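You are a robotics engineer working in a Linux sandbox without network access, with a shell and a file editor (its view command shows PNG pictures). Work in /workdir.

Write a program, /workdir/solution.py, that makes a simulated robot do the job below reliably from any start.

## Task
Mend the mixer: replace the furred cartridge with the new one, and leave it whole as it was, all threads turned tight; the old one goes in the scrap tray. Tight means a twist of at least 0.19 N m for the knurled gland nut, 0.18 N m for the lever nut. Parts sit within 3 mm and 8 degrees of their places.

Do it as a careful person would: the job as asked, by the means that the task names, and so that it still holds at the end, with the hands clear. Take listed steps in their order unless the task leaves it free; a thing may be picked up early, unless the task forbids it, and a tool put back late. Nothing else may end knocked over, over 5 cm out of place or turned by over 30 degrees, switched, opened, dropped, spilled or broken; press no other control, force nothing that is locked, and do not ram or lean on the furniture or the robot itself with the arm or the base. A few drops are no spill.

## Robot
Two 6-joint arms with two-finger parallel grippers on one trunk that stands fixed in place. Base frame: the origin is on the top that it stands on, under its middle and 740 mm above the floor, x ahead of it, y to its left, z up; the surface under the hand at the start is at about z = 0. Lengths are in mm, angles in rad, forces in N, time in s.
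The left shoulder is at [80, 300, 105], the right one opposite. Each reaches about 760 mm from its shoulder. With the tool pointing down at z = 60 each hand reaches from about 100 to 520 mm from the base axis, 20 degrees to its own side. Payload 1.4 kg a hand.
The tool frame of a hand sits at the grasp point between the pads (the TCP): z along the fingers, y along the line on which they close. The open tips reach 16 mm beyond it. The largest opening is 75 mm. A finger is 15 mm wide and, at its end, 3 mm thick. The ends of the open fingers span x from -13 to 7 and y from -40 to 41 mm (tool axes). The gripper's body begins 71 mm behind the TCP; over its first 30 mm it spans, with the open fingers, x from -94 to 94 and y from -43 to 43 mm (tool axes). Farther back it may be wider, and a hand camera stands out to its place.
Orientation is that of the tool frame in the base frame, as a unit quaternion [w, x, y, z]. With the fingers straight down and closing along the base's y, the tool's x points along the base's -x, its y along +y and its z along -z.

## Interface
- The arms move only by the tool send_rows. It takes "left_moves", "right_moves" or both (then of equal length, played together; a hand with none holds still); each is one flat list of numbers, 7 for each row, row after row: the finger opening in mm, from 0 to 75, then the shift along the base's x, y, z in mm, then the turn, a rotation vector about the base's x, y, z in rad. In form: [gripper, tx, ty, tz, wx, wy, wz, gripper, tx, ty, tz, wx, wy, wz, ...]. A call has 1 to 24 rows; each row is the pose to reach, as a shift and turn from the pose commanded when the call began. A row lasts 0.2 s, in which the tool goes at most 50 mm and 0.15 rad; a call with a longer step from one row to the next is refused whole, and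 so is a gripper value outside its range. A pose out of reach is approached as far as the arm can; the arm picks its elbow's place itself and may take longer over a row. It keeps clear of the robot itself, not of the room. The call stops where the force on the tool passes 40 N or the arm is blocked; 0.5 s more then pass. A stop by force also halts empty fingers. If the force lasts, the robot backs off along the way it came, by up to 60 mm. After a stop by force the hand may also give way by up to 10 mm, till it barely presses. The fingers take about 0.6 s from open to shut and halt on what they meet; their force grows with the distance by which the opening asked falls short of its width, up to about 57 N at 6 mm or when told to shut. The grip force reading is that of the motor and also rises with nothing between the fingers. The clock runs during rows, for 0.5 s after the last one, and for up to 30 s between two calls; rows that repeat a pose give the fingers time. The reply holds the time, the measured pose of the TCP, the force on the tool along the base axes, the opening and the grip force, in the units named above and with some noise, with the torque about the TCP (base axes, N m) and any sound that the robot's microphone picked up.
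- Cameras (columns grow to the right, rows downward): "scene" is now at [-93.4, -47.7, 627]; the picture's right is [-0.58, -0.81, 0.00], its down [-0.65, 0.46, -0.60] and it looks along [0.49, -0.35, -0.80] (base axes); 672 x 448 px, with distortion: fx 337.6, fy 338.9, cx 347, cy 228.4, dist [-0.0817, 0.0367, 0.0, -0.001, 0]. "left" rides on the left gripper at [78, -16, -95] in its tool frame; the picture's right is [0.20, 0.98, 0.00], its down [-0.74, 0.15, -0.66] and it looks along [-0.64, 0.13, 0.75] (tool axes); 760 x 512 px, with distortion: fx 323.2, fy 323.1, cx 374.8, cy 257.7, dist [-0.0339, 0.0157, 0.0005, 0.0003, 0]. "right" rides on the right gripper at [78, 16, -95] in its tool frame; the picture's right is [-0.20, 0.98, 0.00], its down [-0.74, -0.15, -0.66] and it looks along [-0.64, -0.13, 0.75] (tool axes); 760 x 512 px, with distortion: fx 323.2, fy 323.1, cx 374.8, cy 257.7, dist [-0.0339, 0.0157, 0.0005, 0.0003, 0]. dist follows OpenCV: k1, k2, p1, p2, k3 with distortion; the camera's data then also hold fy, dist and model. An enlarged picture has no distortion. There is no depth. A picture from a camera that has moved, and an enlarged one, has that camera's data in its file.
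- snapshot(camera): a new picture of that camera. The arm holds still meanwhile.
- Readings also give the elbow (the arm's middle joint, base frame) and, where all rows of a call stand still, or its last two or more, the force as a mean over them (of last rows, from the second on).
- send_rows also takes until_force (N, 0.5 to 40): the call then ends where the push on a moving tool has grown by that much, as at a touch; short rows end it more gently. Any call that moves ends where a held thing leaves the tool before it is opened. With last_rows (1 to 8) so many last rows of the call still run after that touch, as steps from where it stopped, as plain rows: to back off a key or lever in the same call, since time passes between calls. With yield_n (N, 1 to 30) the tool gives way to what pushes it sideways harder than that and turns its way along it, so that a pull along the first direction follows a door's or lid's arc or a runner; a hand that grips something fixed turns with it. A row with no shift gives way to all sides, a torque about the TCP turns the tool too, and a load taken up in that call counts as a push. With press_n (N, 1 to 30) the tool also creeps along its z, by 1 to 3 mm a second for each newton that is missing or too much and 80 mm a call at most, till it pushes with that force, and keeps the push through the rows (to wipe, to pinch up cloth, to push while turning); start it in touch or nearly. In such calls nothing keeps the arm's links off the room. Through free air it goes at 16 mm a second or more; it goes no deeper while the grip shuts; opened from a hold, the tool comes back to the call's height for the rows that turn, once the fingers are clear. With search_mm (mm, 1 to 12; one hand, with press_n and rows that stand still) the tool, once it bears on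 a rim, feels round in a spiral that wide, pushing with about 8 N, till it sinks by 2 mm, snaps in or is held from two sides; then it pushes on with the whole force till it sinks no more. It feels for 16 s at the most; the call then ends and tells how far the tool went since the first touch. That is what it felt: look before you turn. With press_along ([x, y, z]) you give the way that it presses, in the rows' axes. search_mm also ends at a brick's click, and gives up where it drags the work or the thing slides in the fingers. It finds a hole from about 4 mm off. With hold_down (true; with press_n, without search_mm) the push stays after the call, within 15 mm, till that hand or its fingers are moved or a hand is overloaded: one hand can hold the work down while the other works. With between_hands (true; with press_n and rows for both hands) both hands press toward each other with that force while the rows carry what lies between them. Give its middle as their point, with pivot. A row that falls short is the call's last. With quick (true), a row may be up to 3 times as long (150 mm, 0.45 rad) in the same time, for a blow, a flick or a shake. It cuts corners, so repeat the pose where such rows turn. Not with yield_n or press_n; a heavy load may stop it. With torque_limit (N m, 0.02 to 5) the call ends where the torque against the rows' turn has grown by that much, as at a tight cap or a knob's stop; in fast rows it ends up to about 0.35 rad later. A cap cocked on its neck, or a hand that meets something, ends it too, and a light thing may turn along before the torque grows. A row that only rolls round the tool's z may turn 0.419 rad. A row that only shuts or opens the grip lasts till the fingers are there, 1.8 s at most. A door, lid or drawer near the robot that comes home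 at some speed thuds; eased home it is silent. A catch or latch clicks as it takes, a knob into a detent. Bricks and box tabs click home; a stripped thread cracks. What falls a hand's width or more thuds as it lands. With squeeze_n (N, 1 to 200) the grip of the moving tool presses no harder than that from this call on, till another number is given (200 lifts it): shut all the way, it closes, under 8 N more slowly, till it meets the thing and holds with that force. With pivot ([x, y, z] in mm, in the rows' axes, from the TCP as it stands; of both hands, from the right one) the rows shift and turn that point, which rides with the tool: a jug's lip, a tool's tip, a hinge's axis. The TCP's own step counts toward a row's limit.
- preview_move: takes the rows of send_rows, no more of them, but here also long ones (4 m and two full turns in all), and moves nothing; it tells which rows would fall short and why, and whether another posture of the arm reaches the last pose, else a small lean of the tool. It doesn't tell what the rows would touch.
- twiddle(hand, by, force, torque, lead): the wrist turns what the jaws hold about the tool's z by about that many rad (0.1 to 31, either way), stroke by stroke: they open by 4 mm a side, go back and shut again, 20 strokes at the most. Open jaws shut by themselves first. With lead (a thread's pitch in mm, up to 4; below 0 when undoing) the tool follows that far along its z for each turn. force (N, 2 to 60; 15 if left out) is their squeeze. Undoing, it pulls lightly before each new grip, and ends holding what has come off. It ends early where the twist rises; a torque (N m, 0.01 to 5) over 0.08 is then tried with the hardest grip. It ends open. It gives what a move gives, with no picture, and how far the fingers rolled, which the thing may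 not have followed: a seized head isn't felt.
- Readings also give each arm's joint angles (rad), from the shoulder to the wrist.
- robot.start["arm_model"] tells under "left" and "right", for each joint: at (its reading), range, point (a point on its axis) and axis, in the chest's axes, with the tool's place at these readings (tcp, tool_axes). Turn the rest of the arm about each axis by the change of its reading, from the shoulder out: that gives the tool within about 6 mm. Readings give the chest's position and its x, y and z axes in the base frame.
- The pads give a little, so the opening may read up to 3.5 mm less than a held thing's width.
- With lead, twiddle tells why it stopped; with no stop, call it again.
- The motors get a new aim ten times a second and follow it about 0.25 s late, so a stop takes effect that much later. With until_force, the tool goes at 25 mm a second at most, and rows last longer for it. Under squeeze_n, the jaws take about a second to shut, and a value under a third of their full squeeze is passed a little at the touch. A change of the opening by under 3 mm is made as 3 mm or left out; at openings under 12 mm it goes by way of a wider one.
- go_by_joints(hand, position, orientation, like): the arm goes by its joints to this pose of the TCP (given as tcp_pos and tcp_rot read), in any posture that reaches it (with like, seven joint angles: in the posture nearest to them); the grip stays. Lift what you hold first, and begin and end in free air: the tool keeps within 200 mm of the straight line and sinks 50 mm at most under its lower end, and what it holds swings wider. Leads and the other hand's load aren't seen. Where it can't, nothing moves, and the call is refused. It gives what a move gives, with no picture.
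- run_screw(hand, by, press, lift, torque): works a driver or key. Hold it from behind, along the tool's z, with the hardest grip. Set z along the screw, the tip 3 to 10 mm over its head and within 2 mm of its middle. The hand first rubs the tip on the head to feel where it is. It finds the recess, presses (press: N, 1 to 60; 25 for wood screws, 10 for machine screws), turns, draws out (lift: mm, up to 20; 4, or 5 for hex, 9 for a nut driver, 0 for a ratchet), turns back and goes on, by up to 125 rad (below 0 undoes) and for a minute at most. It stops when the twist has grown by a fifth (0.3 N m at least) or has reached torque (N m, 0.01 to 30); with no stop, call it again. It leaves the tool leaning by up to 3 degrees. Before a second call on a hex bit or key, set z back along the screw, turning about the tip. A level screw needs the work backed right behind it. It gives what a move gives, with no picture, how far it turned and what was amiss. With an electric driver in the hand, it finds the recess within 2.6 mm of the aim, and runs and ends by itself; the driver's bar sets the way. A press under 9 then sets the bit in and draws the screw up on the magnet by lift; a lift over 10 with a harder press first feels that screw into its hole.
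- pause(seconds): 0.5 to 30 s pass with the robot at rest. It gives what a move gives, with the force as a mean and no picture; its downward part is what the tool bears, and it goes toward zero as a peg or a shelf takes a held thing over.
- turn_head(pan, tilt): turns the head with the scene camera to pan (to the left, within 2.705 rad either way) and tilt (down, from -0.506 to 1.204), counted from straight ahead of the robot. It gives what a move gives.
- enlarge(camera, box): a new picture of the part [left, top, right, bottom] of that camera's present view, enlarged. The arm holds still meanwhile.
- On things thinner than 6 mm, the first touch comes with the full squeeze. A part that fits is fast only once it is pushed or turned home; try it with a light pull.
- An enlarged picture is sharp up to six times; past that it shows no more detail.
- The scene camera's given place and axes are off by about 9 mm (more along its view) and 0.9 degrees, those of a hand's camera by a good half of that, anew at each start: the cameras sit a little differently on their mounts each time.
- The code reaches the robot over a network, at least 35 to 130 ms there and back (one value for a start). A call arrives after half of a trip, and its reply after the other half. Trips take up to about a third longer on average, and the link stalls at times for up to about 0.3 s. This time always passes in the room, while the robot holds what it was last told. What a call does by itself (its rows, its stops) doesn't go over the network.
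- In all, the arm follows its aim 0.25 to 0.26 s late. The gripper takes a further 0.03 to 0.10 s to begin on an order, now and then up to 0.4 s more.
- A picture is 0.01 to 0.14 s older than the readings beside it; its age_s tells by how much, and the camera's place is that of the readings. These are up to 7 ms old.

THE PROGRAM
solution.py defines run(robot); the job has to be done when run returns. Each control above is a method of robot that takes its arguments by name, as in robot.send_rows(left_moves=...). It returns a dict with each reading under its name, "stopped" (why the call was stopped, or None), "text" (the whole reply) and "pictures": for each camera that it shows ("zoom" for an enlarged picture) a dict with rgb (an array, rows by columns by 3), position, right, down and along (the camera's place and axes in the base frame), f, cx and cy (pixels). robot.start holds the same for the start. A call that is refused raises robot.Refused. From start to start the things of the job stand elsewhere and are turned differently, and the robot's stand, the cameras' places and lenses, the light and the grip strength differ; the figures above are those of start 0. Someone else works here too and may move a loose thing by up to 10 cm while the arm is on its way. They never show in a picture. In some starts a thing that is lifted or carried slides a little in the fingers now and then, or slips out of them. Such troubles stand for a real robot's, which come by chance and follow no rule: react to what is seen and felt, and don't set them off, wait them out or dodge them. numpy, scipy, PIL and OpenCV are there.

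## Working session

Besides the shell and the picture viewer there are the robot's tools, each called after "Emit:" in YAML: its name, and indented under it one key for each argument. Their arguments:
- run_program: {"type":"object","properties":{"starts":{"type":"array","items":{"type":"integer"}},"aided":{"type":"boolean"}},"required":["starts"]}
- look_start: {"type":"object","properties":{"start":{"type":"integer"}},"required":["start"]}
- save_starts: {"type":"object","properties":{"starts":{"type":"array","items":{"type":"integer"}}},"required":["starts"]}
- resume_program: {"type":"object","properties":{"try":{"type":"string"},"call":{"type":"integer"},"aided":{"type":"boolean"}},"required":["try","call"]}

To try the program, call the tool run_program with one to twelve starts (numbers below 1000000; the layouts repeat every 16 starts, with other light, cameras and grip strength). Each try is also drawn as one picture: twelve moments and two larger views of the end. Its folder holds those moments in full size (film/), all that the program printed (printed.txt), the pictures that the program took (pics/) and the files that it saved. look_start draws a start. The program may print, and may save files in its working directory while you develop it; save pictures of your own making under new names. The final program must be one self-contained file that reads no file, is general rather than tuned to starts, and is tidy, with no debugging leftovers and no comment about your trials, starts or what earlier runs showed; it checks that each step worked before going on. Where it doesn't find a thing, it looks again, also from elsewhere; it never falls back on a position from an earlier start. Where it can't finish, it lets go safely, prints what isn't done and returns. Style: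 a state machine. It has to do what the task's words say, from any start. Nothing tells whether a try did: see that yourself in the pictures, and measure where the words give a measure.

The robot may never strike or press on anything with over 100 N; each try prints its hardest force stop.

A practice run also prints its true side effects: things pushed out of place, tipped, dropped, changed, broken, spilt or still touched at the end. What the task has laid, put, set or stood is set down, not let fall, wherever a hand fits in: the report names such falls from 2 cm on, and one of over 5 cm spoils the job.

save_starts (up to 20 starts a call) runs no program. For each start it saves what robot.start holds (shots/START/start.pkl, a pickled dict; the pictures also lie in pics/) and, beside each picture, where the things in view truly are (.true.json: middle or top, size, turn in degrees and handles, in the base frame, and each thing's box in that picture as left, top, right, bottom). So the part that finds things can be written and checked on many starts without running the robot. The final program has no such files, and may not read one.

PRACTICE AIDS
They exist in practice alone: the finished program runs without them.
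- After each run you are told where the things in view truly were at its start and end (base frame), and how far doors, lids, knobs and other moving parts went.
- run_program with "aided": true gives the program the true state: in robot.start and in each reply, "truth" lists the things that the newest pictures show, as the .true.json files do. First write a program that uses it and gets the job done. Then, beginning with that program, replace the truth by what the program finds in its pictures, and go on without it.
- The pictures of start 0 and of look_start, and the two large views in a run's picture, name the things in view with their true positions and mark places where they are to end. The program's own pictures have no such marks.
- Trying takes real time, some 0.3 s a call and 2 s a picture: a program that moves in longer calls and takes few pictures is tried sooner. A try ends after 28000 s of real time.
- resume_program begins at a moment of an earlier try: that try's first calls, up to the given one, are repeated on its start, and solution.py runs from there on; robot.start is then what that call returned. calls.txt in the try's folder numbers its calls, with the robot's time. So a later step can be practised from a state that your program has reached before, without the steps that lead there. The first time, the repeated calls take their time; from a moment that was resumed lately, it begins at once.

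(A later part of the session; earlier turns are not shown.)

```bash
cd /workdir && cat src/j_job.py src/z_main.py; cat dev/w.py dev/harness.py
```

```text
# ---------------------------------------------------------------- the job

TIGHT = 0.32         # N m, beyond the wrist's own friction
MOST_TROUBLES = 20


class Job(Hands):
    """The state machine. Each state is a method that returns the next one.

    `chores` are states that are due before all else. The top part is `askew` if it has to come off again;
    the held part is `fumbled` if it has to be put down and gripped anew.
    """

    def __init__(self, robot):
        super().__init__(robot)
        self.chores = [self.find_mixer, self.make_way, self.calibrate, self.survey]
        self.scrapped = self.askew = self.fumbled = False

    def run(self):
        state, troubles = self.decide, 0
        while state:
            try:
                state = state()
            except Trouble as trouble:
                print(f'{state.__name__}: {trouble}')
                troubles += 1
                state = self.recover if troubles < MOST_TROUBLES else self.give_up

    def decide(self):
        """Chooses the next state from where the parts are."""
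        if self.chores:
            return self.chores[0]
        if self.held is self.old and not self.fumbled:
            return self.scrap
        if self.held:
            return self.fit if self.scrapped and not self.fumbled else self.park
        if self.lost:
            return self.hunt
        if self.toppled():
            return self.right
        if self.undoing() or (self.stack and not self.stack[-1].tight):
            return self.take_hold
        return self.finish if self.scrapped and self.stack == self.wanted else self.fetch

    def undoing(self):
        return self.askew or self.old in self.stack

    def chore_done(self):
        self.chores.pop(0)
        return self.decide

    # States that prepare.

    def find_mixer(self):
        for pan in None, 0.0, -0.6, 0.6:
            view = self.look_at_scene(pan=pan)
            board = board_in_scene(view, self.mixer)
            if board:
                break
        else:
            raise Trouble('the mixer was not found')
        self.mixer.pose = board = sharpen(self.look_at_scene(board(BOARD_CORNERS)), board, BOARD_SHAPES[0], 12)
        for part in self.stack:
            part.pose = board.raised(part.seat)
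        if self.spot([view], self.leaflet, 0.3, 7.0, board.yaw + np.arange(-0.7, 0.7, 0.03)):
            self.leaflet.pose = sharpen(view, self.leaflet.pose, Solid(self.leaflet.solids[0].corners, PAPER_EDGE, 6.0), 35)
        self.spot([view], self.tray, 0.4, 5.0)
        self.spot([view], self.new, 0.2, 4.0, [0])
        self.spot([view], self.bottle, 0.2, 6.0)
        self.arm = min(self.arms, key=self.awkwardness)
        return self.chore_done

    def make_way(self):
        """Folds the idle arm away, with a wide berth, since places are still rough."""
        idle = next(arm for arm in self.arms if arm is not self.arm)

        def merit(tool):
            return min(self.room.clearance(idle, [tool], 75), 60) + 0.3 * min(np.linalg.norm(tool.p - self.mixer.pose.p), 420)

        yaws = SIDE[idle.hand] * np.arange(0, 1.7, 0.2)
        tool = max((hand_at(arm_base(idle.hand) + turn_z(yaw) @ vec(215, 0, 200), yaw, -0.25) for yaw in yaws), key=merit)
        idle.follow(self.room.route(idle, idle.reach(tool), 75, margin=55.0))
        self.room.things.append(fixture('idle arm', Balls(idle.balls() + [0, 0, 0, 15])))
        return self.chore_done

    def calibrate(self):
        """Learns where the hand truly is from its fingers, the board and the lever nut, seen from several sides."""
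        arm, nut, fingers, views = self.arm, self.stack[-1], False, 0
        stands = (0, 185), (-0.8, 172), (-1.5, 162), (0, 160), (0.8, 172), (1.5, 162)
        for _ in self.visit(self.vantage(self.mixer.pose.p, height, 100, roll) for roll, height in stands):
            fingers = fingers or arm.see_fingers()
            view = arm.look()
            if self.see_board(view):
                views += 1
                seen = standing(view, nut, nut.pose, (), 5.0)
                if nut.is_borne_out(view, seen):
                    arm.see_point(view, seen.pose(UP * nut.hold), nut.pose(UP * nut.hold))
        if not fingers or views < 2:
            raise Trouble('the hand camera could not be calibrated')
        shift = arm.error[6:9] * [1, 1, 0]
        arm.error[6:9] -= shift
        for thing in self.mixer, self.tray, self.leaflet, self.bottle, *self.parts:
            thing.pose = thing.pose and thing.pose.moved(-shift)
        return self.chore_done

    def survey(self):
        """Looks over the table for the tray, the new cartridge and free places."""
        close, far = [], []
        for asides, pan in ((-0.3, 0.6, 1.5), None), ((2.1, 1.05), -0.9), ((0.15, -1.1), 0.9):
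            close += [self.arm.look() for _ in self.visit(map(self.lookout, asides))]
            far.append(self.look_at_scene(pan=pan))
            for thing, least, step, yaws in (self.tray, 0.4, 4.0, None), (self.new, 0.2, 3.0, [0]), (self.bottle, 0.3, 5.0, None):
                if not self.spot(close, thing, least, step, yaws):
                    self.spot(far, thing, least, step, yaws)
            if close and self.tray.pose and self.new.pose:
                self.map_table(close + far)
                return self.chore_done
        raise Trouble('the scrap tray or the new cartridge was not found')

    # States that take the mixer apart.

    def take_hold(self):
        """Grips the top part of the mixer."""
        part = self.stack[-1]
        self.approach(part, *self.choose_grasp(part, self.tray_places() if part is self.old else ()))
        self.close_on(part)
        if not part.pitch:
            return self.pull_off
        return self.undo if self.undoing() else self.tighten

    def undo(self):
        """Unscrews a nut in strokes, of which the last ends where the hand can rise; a light pull tells if it is free."""
        nut = self.stack[-1]
        middle, pitch = self.choose_grasp(nut)
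        low, high = self.arc(nut, pitch, middle)
        nut.tight = False
        for _ in range(10):
            left = max(nut.wound + 1.2, 0) - (middle - self.facing(nut))
            strokes = np.ceil(left / max(high - low, 0.1))
            for _ in range(int(strokes)):
                self.screw(nut, high, -1.0)
                self.regrip(nut, high - left / strokes, pitch)
            self.screw(nut, middle, -1.0)
            if self.pull(nut, 6):
                return self.lift_clear
            self.regrip(nut, low, pitch)
        raise Trouble(f'the {nut.name} does not come off')

    def pull_off(self):
        part = self.stack[-1]
        if not self.pull(part, 34):
            raise Trouble(f'the {part.name} is stuck')
        return self.lift_clear

    def lift_clear(self):
        part, self.askew = self.held, False
        clear = Pose(self.seat(part).p + UP * self.clear_height(part), upright(self.held_pose()).R)
        self.arm.slide(self.hold_over(clear, 0), 8)
        self.check_hold()
        self.withdraw(clear.p[2] + 4)
        if self.is_caught():
            raise Trouble(f'the {part.name} does not come clear')
        return self.decide

    def park(self):
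        """Stands the held part on the mat, at a place that is seen to be free."""
        part, place = self.held, self.parking_place(self.held)
        self.travel(self.hold_over(place, SAFE))
        if not self.is_crowded(place.p):
            self.set_down(place)
            self.lost, self.fumbled = part if self.fumbled else None, False
        return self.decide

    def scrap(self):
        """Stands the furred cartridge in the tray."""
        self.find_tray()
        place = self.place_for(self.tray_places(), [self.tray])
        self.travel(self.hold_over(place, SAFE))
        self.see_tray()
        if np.abs(self.tray.pose.inverse()(place.p)[:2]).max() > 34:
            raise Trouble('the scrap tray is not where it was')
        self.chores.append(self.check_tray)
        self.set_down(place)
        return self.decide

    def check_tray(self):
        self.scrapped = not self.held and self.tray_is_filled()
        self.lost = None if self.held or self.scrapped else self.old
        return self.chore_done

    # States that put it together.

    def fetch(self):
        """Takes up the part that is due from the table."""
        part = self.wanted[len(self.stack)] if self.scrapped else self.old
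        self.locate(part)
        if self.is_crowded(part.pose.p):
            self.locate_neighbours(part)
            self.locate(part)
        self.pick_up(part, self.choose_grasp(part, [self.seat(part)] if self.scrapped else self.tray_places()))
        return self.decide

    def fit(self):
        """Lowers the held part onto the mixer."""
        arm, part = self.arm, self.held
        seat = self.place_for([self.seat(part)], [self.mixer, *self.stack])
        self.travel(self.hold_over(seat, self.clear_height(part)))
        self.see_board()
        if not self.check_hold():
            raise Trouble(f'the {part.name} has shifted in the fingers')
        arm.settle(self.hold_over(seat, self.clear_height(part)), 1.5, 3)
        for gate in part.gates:
            self.pass_gate(seat, gate)
        if part.pitch:
            arm.slide(self.hold_over(seat, 3 * part.pitch - 3), 4)
        else:
            self.press_home(seat)
        self.leave_on_mixer(Pose(np.r_[seat.p[:2], self.held_pose().p[2]], seat.R))
        if part.pitch:
            return self.start_thread
        self.chores.append(self.check_seat)
        self.let_go(part)
        self.back_off(part)
        return self.decide

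    def start_thread(self):
        """Turns the nut back on its thread's start, so that the first stroke forward is a long one."""
        nut = self.stack[-1]
        self.screw(nut, self.arc(nut, pitch_of(self.arm.pose()), self.facing(nut))[1], -1.0, 0.0)
        nut.wound = 0.0
        return self.tighten

    def tighten(self):
        """Screws a nut on in steps that shorten as the twist grows."""
        arm, nut = self.arm, self.stack[-1]
        middle, pitch = self.choose_grasp(nut)
        low, high = self.arc(nut, pitch_of(arm.pose()), self.facing(nut))
        drag, twist, before = [0.06], 0.0, 0.0
        while twist < TIGHT or before < 0.5 * TIGHT:
            if nut.wound > THREAD + 4 * np.pi:
                self.askew, nut.wound = True, 0.0
                raise Trouble(f'the {nut.name} does not get tight')
            step = np.clip(0.8 * (TIGHT - twist), 0.05, 0.25)
            if self.facing(nut) - step < low:
                low, high = self.arc(nut, pitch, middle)
                self.regrip(nut, high, pitch)
            self.screw(nut, self.facing(nut) - step, -2.0)
            before, twist = twist, arm.torque[2] - np.median(drag)
            print('%.2f:%.2f:%.1f' % (nut.wound, arm.torque[2], arm.pinch()[2] - nut.hold - nut.seat), end=' ')
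            if twist < 0.1:
                drag.append(arm.torque[2])
        if nut.wound < THREAD - 2 * np.pi:
            self.askew = True
            raise Trouble(f'the {nut.name} jams before it is home')
        nut.tight = True
        self.chores.append(self.check_seat)
        self.let_go(nut)
        self.swing(nut, middle, pitch)
        self.back_off(nut)
        return self.decide

    def check_seat(self):
        """Sees from above that the top part sits at its height, and where the spindle stands."""
        part = self.stack[-1]
        self.see_board()
        view = self.arm.look(self.mixer.pose(drum(34, part.seat, max(TOP, part.seat + part.height), 8)))
        seen = standing(view, part, part.pose, self.near(part, part.pose.p), 3.0, 0.07)
        spindle = standing(view, self.new, self.new.pose, self.near(self.new, part.pose.p), 2.5, 0.07)
        if spindle.edges > 0.6 and abs(spindle.pose.p[2] - self.new.seat) < 2.5:
            self.new.pose = upright(spindle.pose)
        print('seat', part.name, seen.pose.minus(self.mixer.pose.raised(part.seat)) * [1, 1, 1, 57, 57, 57], '%.2f' % seen.edges,
              'spindle', spindle.pose.minus(self.mixer.pose.raised(34)) * [1, 1, 1, 57, 57, 57], '%.2f' % spindle.edges)
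        if seen.edges > 0.5:
            part.pose = upright(seen.pose)
        self.chore_done()
        if part.pose.p[2] > part.seat + 2.5:
            self.askew = True
            raise Trouble(f'the {part.name} is not home')
        return self.decide

    def finish(self):
        next(self.visit(map(self.lookout, (0.5, 1.0, -0.5, 0.0))), None)
        print('The mixer is mended.')

    # States for when a step has not worked.

    def recover(self):
        """Takes the strain off the hand and draws it back; a part that is caught on the mixer is left there."""
        arm = self.arm
        if not arm:
            return self.decide
        arm.bear()
        if self.held and self.has_slipped():
            self.lost, last = self.held, self.held_pose()
            self.give_over(Pose(self.floor_under(last.p), turn_z(last.yaw)) @ self.lost.rest)
        elif self.fumbled and self.is_caught():
            self.askew = True
            self.leave_on_mixer(upright(self.held_pose()))
        self.fumbled = bool(self.held)
        if not self.held:
            arm.grip(max(arm.opening, arm.width + 18))
        self.withdraw(TOP + 22 if apart(arm.pinch(), self.mixer.pose.p) < 60 else SAFE)
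        if self.is_caught():
            raise Trouble(f'the {self.held.name} is caught on the mixer')
        if arm.adrift:
            arm.resume_aim()
        return self.decide

    def hunt(self):
        """Looks for the lost part: on the mixer, in the tray or on the table."""
        part, last = self.lost.whole, self.lost.pose.p
        if part.pose and apart(last, self.mixer.pose.p) < 30 and self.find_on_mixer(part):
            self.stack.append(part)
            self.askew, part.wound = True, 0.0
        elif part is self.old and self.tray_is_filled():
            self.scrapped = True
            part.put_at(self.tray_places()[0])
        elif not self.search(part, last):
            raise Trouble(f'the {part.name} was not found')
        self.lost = None
        return self.decide

    def right(self):
        """Takes up a toppled part, to set it down turned by a quarter; if the hand cannot lean to it, it is laid elsewhere first."""
        part = self.toppled()
        self.locate_neighbours(part)
        grasp, self.fumbled = self.righting_grasp(part), True
        if grasp and not part.period:
            part.pose = Pose(part.pose.p, turn_z(grasp[0]))
        self.pick_up(part, grasp or self.choose_grasp(part))
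        if grasp:
            self.held, self.grip = part.righted, self.grip @ part.frame
        return self.decide

    def give_up(self):
        """Lets go safely and tells what is left to do."""
        for step in self.recover, self.put_by, self.recover, self.put_by:
            try:
                step()
            except Trouble as trouble:
                print(f'give_up: {trouble}')
        left = ['the furred cartridge is not in the tray'] * (not self.scrapped)
        left += [f'the {part.name} is not fitted' for part in self.wanted if part not in self.stack]
        left += [f'the {part.name} is not tight' for part in self.stack if not part.tight]
        left += [f'the {part.name} is not home' for part in self.stack[-1:] if self.askew]
        print('Not done:', '; '.join(left) or 'the hand is not known to be clear')

    def put_by(self):
        """Parks the part that is still held, if any."""
        while self.held:
            self.park()


def run(robot):
    Job(robot).run()


def wrapm(cls,name,after=None,before=None):
    old=getattr(cls,name)
    def new(s,*a,**k):
        if before: before(s,*a,**k)
        r=old(s,*a,**k)
        if after: after(s,r,*a,**k)
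        return r
    new.__name__=name; setattr(cls,name,new)
LAST={}
def _look(a,v,*x,**k):
    LAST['view']=v; LAST['n']=REC[0].n; save_view('v%04d'%REC[0].n,v)
wrapm(Arm,'look',_look)
wrapm(Job,'look_at_scene',lambda j,v,*a,**k: save_view('s%04d'%REC[0].n,v))
def _sight(th,r,view,pose,spread,reaches,others=()): LAST['sight']=(th,r,view,others); LAST.setdefault('all',[]).append((th,r,view,others,pose))
wrapm(Thing,'sight',_sight)
def shot(tag,th,r,view,others):
    cv2.imwrite('o%04d_%s.jpg'%(LAST['n'],tag),overlay(view,th,r.pose,others,'%d %s %s e%.2f'%(LAST['n'],tag,th.name,r.edges)))
TN={'lever':'mixer lever','red ring':'scald stop ring','gland nut':'knurled gland nut','white ring':'pressure ring'}
def tru(j,part,pose):
    t=REC[0].truth.get(TN.get(part.name,part.name)); m=REC[0].truth.get('_board')
    if not t or m is None: return ''
    c=j.mixer.pose(m.inverse()(t['centre'])); mine=pose(part.corners.min(0)/2+part.corners.max(0)/2)
    return 'TRUE d%s yaw %.1f tilt %s'%(mine-c,deg(wrap(pose.yaw-(np.radians(t['yaw']+90)-m.yaw+j.mixer.pose.yaw),part.period or 1e-6)),t['tilt'])
_standing=standing
def standing(view,th,pose,others,*a,**k):
    r=_standing(view,th,pose,others,*a,**k); LAST['sight']=(th,r,view,others); LAST.setdefault('all',[]).append((th,r,view,others,pose)); return r
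_lying=lying
def lying(view,th,pose,others,*a,**k):
    r=_lying(view,th,pose,others,*a,**k); LAST['sight']=(th,r,view,others); return r
_F=Job.find
def find(j,part,*a,**k):
    ok=False
    try: _F(j,part,*a,**k); ok=True
    finally:
        th,s,v,o=LAST['sight']; shot('find',th,s,v,o); P=part.pose if ok else s.pose
        print('  [%d] find'%REC[0].n,part.name,part.whole.postures.index(part),ok,s.pose.p,'yaw %.1f e%.2f'%(deg(P.yaw),s.edges),tru(j,part,P))
Job.find=find
def _exam(j,r,part,point,st):
    if r: shot('exam',r[0],Sighting(r[1],0),LAST['view'],())
    print('  [%d] examined'%REC[0].n,part.name,point,r and (part.postures.index(r[0]),r[1].p,'yaw %.0f'%deg(r[1].yaw),tru(j,*r)))
wrapm(Job,'examine',_exam)
def _hold0(j,*a,**k): LAST['grip']=j.grip; LAST['all']=[]
def _hold(j,r,*a,**k):
    th,r,v,o,_=max(LAST['all'],key=lambda x:x[1].edges); shot('hold',th,r,v,o); T=j.arm.pose(); ax=turn_z(heading(T)); P=T@j.grip; d=(P@Pose(UP*th.hold)).minus(T@LAST['grip']@Pose(UP*th.hold))
    print('  [%d] hold'%REC[0].n,th.name,'moved',np.r_[d[:3]@ax,d[3:]@ax]*D,'e%.2f w%.1f'%(r.edges,j.arm.width),tru(j,th,P))
wrapm(Job,'check_hold',_hold,_hold0)
def _seat0(j,*a): LAST['all']=[]
def _seat(j,r):
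    d={th.name:(th,s,v,o) for th,s,v,o,_ in LAST['all']}
    for i,x in enumerate(d.values()): shot('seat%d'%i,*x)
wrapm(Job,'check_seat',_seat,_seat0)
def _sb0(a,*x,**k): LAST['p']=a.pose()@Pose(PINCH)
wrapm(Arm,'see_board',lambda a,r,*x,**k: print('  [%d] board'%REC[0].n,r,(a.pose()@Pose(PINCH)).minus(LAST['p'])*D),_sb0)
wrapm(Arm,'see_point',lambda a,r,v,s,p: print('  [%d] point'%REC[0].n,s-p,'err',a.error[:6]*57.3,a.error[6:12]))
def _st0(a,*x,**k): LAST['n0']=REC[0].n
wrapm(Arm,'settle',lambda a,r,goal,*x,**k: print('  [%d] settle'%REC[0].n,REC[0].n-LAST['n0'],(a.pose()@Pose(PINCH)).minus(goal@Pose(PINCH))*D),_st0)
wrapm(Arm,'grip',lambda a,r,o,*x,**k: print('  [%d] grip %.0f -> %.1f'%(REC[0].n,o,a.width),a.pinch(),'F',a.force,'T',a.torque))
def pose_out(P): return None if P is None else (P.p,P.R)
SEEN=collections.Counter()
_TI=Trouble.__init__
def _ti(s,*a):
    _TI(s,*a); SEEN[str(a[0])[:40]]+=1
    if SEEN[str(a[0])[:40]]>3: raise RuntimeError('same trouble again')
    print('TRUTH',{k[:7]:(t['centre'],t['yaw'],t['tilt']) for k,t in REC[0].truth.items() if k[0]!='_'}); say('[%d] TROUBLE'%REC[0].n,str(a[0])[:90],[f.name for f in traceback.extract_stack() if f.name not in('new','run','<module>','_ti','_run_module_as_main','_run_code')][-4:])
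Trouble.__init__=_ti
MOST_TROUBLES=6
def run(robot):
    r=Rec(robot); j=Job(r); t=r.truth.get('chrome sleeve')
    if t: r.truth['_board']=Pose(t['centre'][:2]+[0],turn_z(np.radians(t['yaw']+90)))
    for name in STATES:
        def before(j,*a,name=name,**k):
            LAST['all']=[]
            print('[%d] %.0fs == %s'%(r.n,r.clock,name),j.held and j.held.name or '',[p.name[:3] for p in j.stack][-1:]); flush()
        wrapm(Job,name,None,before)
    j.chores=[getattr(j,c.__name__) for c in j.chores]
    try: j.run()
    except Exception as e:
        say('[%d] %.0fs EXC'%(r.n,r.clock),repr(e),[f.name for f in traceback.extract_tb(e.__traceback__) if f.name!='new'][2:],traceback.extract_tb(e.__traceback__)[-1].lineno); print(traceback.format_exc())
        try: j.arm.look(); j.look_at_scene()
        except Exception: pass
    finally: r.save()
    say('end',TRACE[-1].strip()[:200])
STATES='make_way calibrate survey take_hold undo pull_off park scrap fetch fit tighten finish recover hunt right give_up check_tray'.split()


import pickle, base64, time, builtins, traceback, sys
np.set_printoptions(precision=2, suppress=True, linewidth=200)
TRACE=[]; REC=[None]
def print(*a,end='\n'):
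    TRACE.append(' '.join(map(str,a))+end)
def say(*a):
    print(*a); builtins.print(*a)
def flush(): open('trace.txt','w').write(''.join(TRACE))
class Rec:
    def __init__(s, robot, n=0): s.r=robot; s.Refused=robot.Refused; s.start=robot.start; s.n=n; s.log=[]; s.truth={}; s.keep('start',{},robot.start); REC[0]=s
    def keep(s,name,kw,r):
        d={k:v for k,v in r.items() if k!='pictures'}
        d['pictures']={k:{a:b for a,b in v.items() if a!='rgb'} for k,v in r.get('pictures',{}).items()}
        s.clock=r.get('clock',getattr(s,'clock',0)); s.last=r
        t=r.get('truth')
        if t: s.truth.update({x['name']:x for x in (t['things'] if isinstance(t,dict) else t) if 'centre' in x})
        f=sys._getframe(2); st=[]
        while f and len(st)<9: st.append(f.f_code.co_name); f=f.f_back
        s.log.append((s.n,name,kw,d,st))
    def __getattr__(s,name):
        if name.startswith('__'): raise AttributeError(name)
        def f(**kw):
            s.n+=1
            try: r=getattr(s.r,name)(**kw)
            except s.Refused as e: say('   [%d] refused'%s.n,name,e); raise
            s.keep(name,kw,r)
            x=[l for l in r['text'].split('\n') if l and not l.startswith(('clock','left_','right_','chest','head')) and 'joints allow' not in l and 'stops so far' not in l and not l.startswith('truth')]
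            if name=='send_rows':
                if x or r['stopped']: say('   [%d]'%s.n,str(r['stopped'] or x)[:200])
            elif name not in('snapshot','enlarge'): print('   [%d]'%s.n,name,r['stopped'],str(x)[:200])
            return r
        return f
    def save(s): pickle.dump(s.log,open('log.pkl','wb')); flush()
def save_view(name,view):
    cv2.imwrite(name+'.jpg',np.clip(view.image,0,255).astype(np.uint8)[...,::-1],[cv2.IMWRITE_JPEG_QUALITY,97,cv2.IMWRITE_JPEG_SAMPLING_FACTOR,cv2.IMWRITE_JPEG_SAMPLING_FACTOR_444])
    pickle.dump((view.pose.p,view.pose.R,view.focal,view.centre,view.lens,cv2.imencode('.png',view.blind)[1]),open(name+'.cam','wb'))
def load_view(name):
    import os
    name=name[:-4] if name[-4]=='.' else name
    p,R,f,c,k,*b=pickle.load(open(name+'.cam','rb'))
    v=View(dict(f=f[0],fy=f[1],cx=c[0],cy=c[1],dist=k,rgb=cv2.imread(name+('.png' if os.path.exists(name+'.png') else '.jpg'))[...,::-1]),Pose(p,R))
    if b: v.blind=cv2.imdecode(b[0],0)
    return v
def deg(x): return np.degrees(x)
def overlay(v,th,pose,others=(),text=''):
    im=np.clip(v.image,0,255).astype(np.uint8).copy(); im[v.blind>0]=im[v.blind>0]//2+40
    L=th.outline(v,pose,others)
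    for p in np.clip(v.pixels(pose(L.points)),-99,9999): cv2.circle(im,tuple(np.int32(p*16)),20,(255,0,255),-1,cv2.LINE_AA,4)
    cv2.putText(im,text,(8,26),0,.8,(255,255,0),2)
    return im[...,::-1]
D=np.array([1,1,1,57.3,57.3,57.3])
```

```bash
cd /workdir && cp -r src dev/src_v6 && awk 'length>120{c[FILENAME]++} END{for(f in c) print f,c[f]}' src/*.py | sort; awk 'length>120{print FILENAME":"FNR": "$0}' src/*.py | cut -c1-220; python3 -m pyflakes --version; python3 -m pycodestyle --version; python3 --version; cat /tmp/ed.py
```

```text
src/a_geom.py 3
src/c_things.py 9
src/d_arm.py 7
src/e_room.py 6
src/f_sight.py 6
src/g_bench.py 7
src/h_watch.py 11
src/i_hands.py 4
src/j_job.py 7
src/a_geom.py:118:     """The tool's pose with the pinch between its fingertips at this point, facing yaw; a pitch below 0 leans it back."""
src/a_geom.py:176: HAND_BALLS = np.array([[-44, 24, -100, 42], [-44, -24, -100, 42], [-72, 24, -86, 26], [-72, -24, -86, 26], [0, 0, -95, 30],
src/a_geom.py:178: ARM_BALLS = np.array([[0, 50], [0.2, 42], [0.4, 40], [0.6, 40], [0.8, 45], [1, 55], [2, 52], [2.2, 50], [2.4, 42], [2.6, 40], [2.8, 42],
src/c_things.py:141:         """The best place on the table by colour alone: its score (-1 to 1) and the pose. Each mm from the middle costs `pull`."""
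src/c_things.py:183:             across, along = (np.linalg.norm(view.colours(pixels + reach * n, image) - view.colours(pixels - reach * n, image), axis=2)
src/c_things.py:214:     def __init__(self, name, solids, colour, seat, hold, width, weight, gates, squeeze, falls=0, period=0.0, pitch=0.0, push=0.0):
src/c_things.py:247:         super().__init__(righted.name, [Turned(solid, self.frame) for solid in solids], righted.colour, righted.seat, self.frame.p[2],
src/c_things.py:248:                          righted.width, righted.weight, (), righted.squeeze, period=0.0 if righted.righted else 2 * np.pi)
src/c_things.py:255:     return Part(name, solids, colour, seat=34, hold=50, width=24, weight=0.6, gates=(22, 13), squeeze=45, falls=1, period=np.pi)
src/c_things.py:260:     part.marks = [(is_white, circle(10, 54, 8)), (is_blue, np.vstack([circle(15, 37, 8), circle(8, 24, 4)])), (is_mat, circle(32, 50, 6))]
src/c_things.py:295:     solids = [Box((-60, 60), (-95, 95), (0, 10)), Box((-11, 11), (-78, 78), (10, 32)), Drum(25, 10, 38), Drum(21, 38, 56, bore=18.3)]
src/c_things.py:314:     marks = [(is_white, inside), (is_mat, sheet.face(along, (-0.05, 1.06))), (other_than(is_white), sheet.face((-1.07, 1.07), levels))]
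src/d_arm.py:98:         found = balls(self.hand, (self.q if q is None else q) + self.error[:6], self.width if opening is None else opening)
src/d_arm.py:127:         """Kalman update from a measured pose, if that is credible; measure(error) predicts it, and weight is its information."""
src/d_arm.py:145:         fit = Fit(view, lambda x, p: view.pixels(p, mount.moved(x)), finger_outline(self.width), np.diag([15] * 3 + [0.025] * 3) ** 2,
src/d_arm.py:197:         """How far the aim must lie beyond q to bear the burden, to push upward (N) and to twist about the vertical (N m)."""
src/d_arm.py:218:             reply = self.link.call('send_rows', **{f'{self.hand}_moves': moves}, **options, **({'quick': True} if quick else {}))
src/d_arm.py:229:         self.read(self.link.call('go_by_joints', hand=self.hand, position=pose.p.tolist(), orientation=to_quaternion(pose.R),
src/d_arm.py:251:                 aims.append(q + self.flex(q, push, twist) + self.sense * self.friction(q) + self.LAG_ROWS * (after - before) / 2)
src/e_room.py:26:         self.things += [fixture('foot', Drum(60, 0, 130), Box((-50, 50), (-115, 115), (0, 45)), at=arm_base(hand)) for hand in SIDE]
src/e_room.py:37:             rows = np.concatenate([rows, [np.c_[(arm.pose(q) @ grip)(skin), np.full(len(skin), 2)] for q in qs]], axis=1)
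src/e_room.py:42:         """The least gap at these poses of the tool; far below 0 if one is out of reach or lays the hand on the table."""
src/e_room.py:54:             leaning = (arm.solve(tool.swung(-lean * across, tool(PINCH)).raised(rise)) for lean in np.arange(0, 0.7, 0.1))
src/e_room.py:58:         """Joint angles that lead to these in straight stretches, as clear of things as the two ends are, up to the margin."""
src/e_room.py:68:             nodes += [nodes[i] + chance.normal(0, (0.2, 0.12, 0.12, 0.12, 0.12, 0.4)) for i in chance.integers(len(nodes), size=more)]
src/f_sight.py:55:     ends = view.colours(view.pixels(pose(block((-3, 3), (-74, -70, -66, 66, 70, 74), (24,))))).reshape(2, 2, 3, 3).mean((0, 2))
src/f_sight.py:99:     """Fits a part that has toppled or leans. It is seen from postures of the hand in which distances are less certain."""
src/f_sight.py:104:     return max((part.sight(view, start, spread, (2, 1.2, 0.7, 0.5), others) for start in starts), key=lambda seen: seen.edges)
src/f_sight.py:108:     return lying(view, part, pose, others, reach) if part.righted or leans(pose) else standing(view, part, pose, others, reach, swing)
src/f_sight.py:119:     yaws = np.arange(0, 2 * np.pi, 4.5 / apart(part.corners, 0).max()) if part.period > np.pi else [(part.pose or Pose()).yaw]
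src/f_sight.py:120:     rests = [part.rest] + [on_rim(part, tilt) for tilt in np.vstack([circle(0.2, 0, 7), circle(0.4, 0, 13)]) if not part.period]
src/g_bench.py:25:     """The tool's pose over the place at which it sets a part down. Rather than lay the hand flat, the part leans on its rim."""
src/g_bench.py:73:         return Pose([*axis[:2], part.seat], turn_z(board.yaw + part.period / (2 * np.pi) * wrap(self.new.pose.yaw - board.yaw, np.pi)))
src/g_bench.py:123:         On the mixer a round part is turned as it was, if the hand can do that; a toppled part is laid ready to be righted."""
src/g_bench.py:133:             options += [(cost + 4 * abs(wrap(yaw + facing - ahead)) + 3 * (index > 0), Pose(place.p, turn_z(yaw))) for cost, yaw in yaws]
src/g_bench.py:150:         """The yaw and pitch for taking a part so that it can be lifted clear and, if possible, set at one of these places."""
src/g_bench.py:158:         options = [(4 * abs(roll) + 25 * abs(pitch - lean) + 60 * abs(turn_z(ahead + roll)[:, 1] @ part.pose.R[:, 2]), (ahead + roll, pitch))
src/g_bench.py:175:         """The yaw and pitch for taking a toppled part from its top end, with the hand leaning far back; None if that can't be done."""
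src/h_watch.py:41:         yield from self.visit(self.vantage(point, height, 100, roll) for roll, height in ((0, 150), (-0.8, 150), (0.8, 150)))
src/h_watch.py:87:         mat = np.any([view.shows(view.pixels(self.cells)) & is_mat(view.colours(view.pixels(self.cells))) for view in views], axis=0)
src/h_watch.py:94:         """Notes the exact pose of a part on the table; it counts as lost if an enlarged picture doesn't show it about where it was."""
src/h_watch.py:104:         """Whether a part at this point would be out of the hand camera's view, or behind something, with the tool here."""
src/h_watch.py:106:         gap = min(thing.distance(np.linspace(middle, camera.p, 30)).min() for thing in self.room.standing(part.whole.postures))
src/h_watch.py:128:         """The posture and the pose of a part near this point, as judged from these stands of the hand; None if it isn't there."""
src/h_watch.py:138:             print('examine', ['%d %.1f %.2f' % (part.postures.index(g[0]), s.pose.yaw, s.edges) for g, s in zip(guesses, sightings) if s.edges > 0.4], seen.pose.p)
src/h_watch.py:140:             in_the_clear = view.shows(view.pixels(core)).mean() > 0.7 and all(other.distance(core).min() > -2 for other in others)
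src/h_watch.py:147:         """Points at which a part may be: under its last one, and then wherever something strange on the table looks like it."""
src/h_watch.py:152:             tiles = [self.floor_under(tile) for tile in last + square_of_shifts(600, 40) if (apart(strange, tile) < 45).sum() > 2]
src/h_watch.py:153:             poses = [pose for posture in part.postures for pose in distinct(candidates(view, posture, tiles), same_place)[:2]]
src/i_hands.py:30:         self.grip = arm.pose().inverse() @ part.pose.moved(across * (across @ (arm.pinch() - part.pose(UP * part.hold))))
src/i_hands.py:104:         poses = [nut.pose.moved(vec(0, 0, max(lead * nut.pitch * angle / (2 * np.pi), nut.seat - nut.pose.p[2]), 0, 0, angle))
src/i_hands.py:125:             print('gate', gate, attempt, '%.1f' % (arm.pose().p[2] - tool.p[2]), arm.pose().minus(tool) * [1, 1, 0, 57, 57, 57], arm.force)
src/i_hands.py:135:             print('press', push, '%.1f' % (arm.pose().p[2] - tool.p[2]), arm.pose().minus(tool) * [1, 1, 0, 57, 57, 57], arm.force)
src/j_job.py:68:             self.leaflet.pose = sharpen(view, self.leaflet.pose, Solid(self.leaflet.solids[0].corners, PAPER_EDGE, 6.0), 35)
src/j_job.py:80:             return min(self.room.clearance(idle, [tool], 75), 60) + 0.3 * min(np.linalg.norm(tool.p - self.mixer.pose.p), 420)
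src/j_job.py:83:         tool = max((hand_at(arm_base(idle.hand) + turn_z(yaw) @ vec(215, 0, 200), yaw, -0.25) for yaw in yaws), key=merit)
src/j_job.py:114:             for thing, least, step, yaws in (self.tray, 0.4, 4.0, None), (self.new, 0.2, 3.0, [0]), (self.bottle, 0.3, 5.0, None):
src/j_job.py:134:         """Unscrews a nut in strokes, of which the last ends where the hand can rise; a light pull tells if it is free."""
src/j_job.py:273:         print('seat', part.name, seen.pose.minus(self.mixer.pose.raised(part.seat)) * [1, 1, 1, 57, 57, 57], '%.2f' % seen.edges,
src/j_job.py:326:         """Takes up a toppled part, to set it down turned by a quarter; if the hand cannot lean to it, it is laid elsewhere first."""
Python 3.13.15
def sub(path,old,new):
    s=open(path).read(); assert s.count(old)==1,(path,old,s.count(old)); open(path,'w').write(s.replace(old,new))
def between(path,a,b,new):
    s=open(path).read(); i=s.index(a); j=s.index(b,i) if b else len(s); open(path,'w').write(s[:i]+new+s[j:])
A,B,C,Dd,E,F,G,H,I,J=['src/%s.py'%n for n in 'a_geom b_vision c_things d_arm e_room f_sight g_bench h_watch i_hands j_job'.split()]
python3.13: No module named pyflakes
python3.13: No module named pycodestyle
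```

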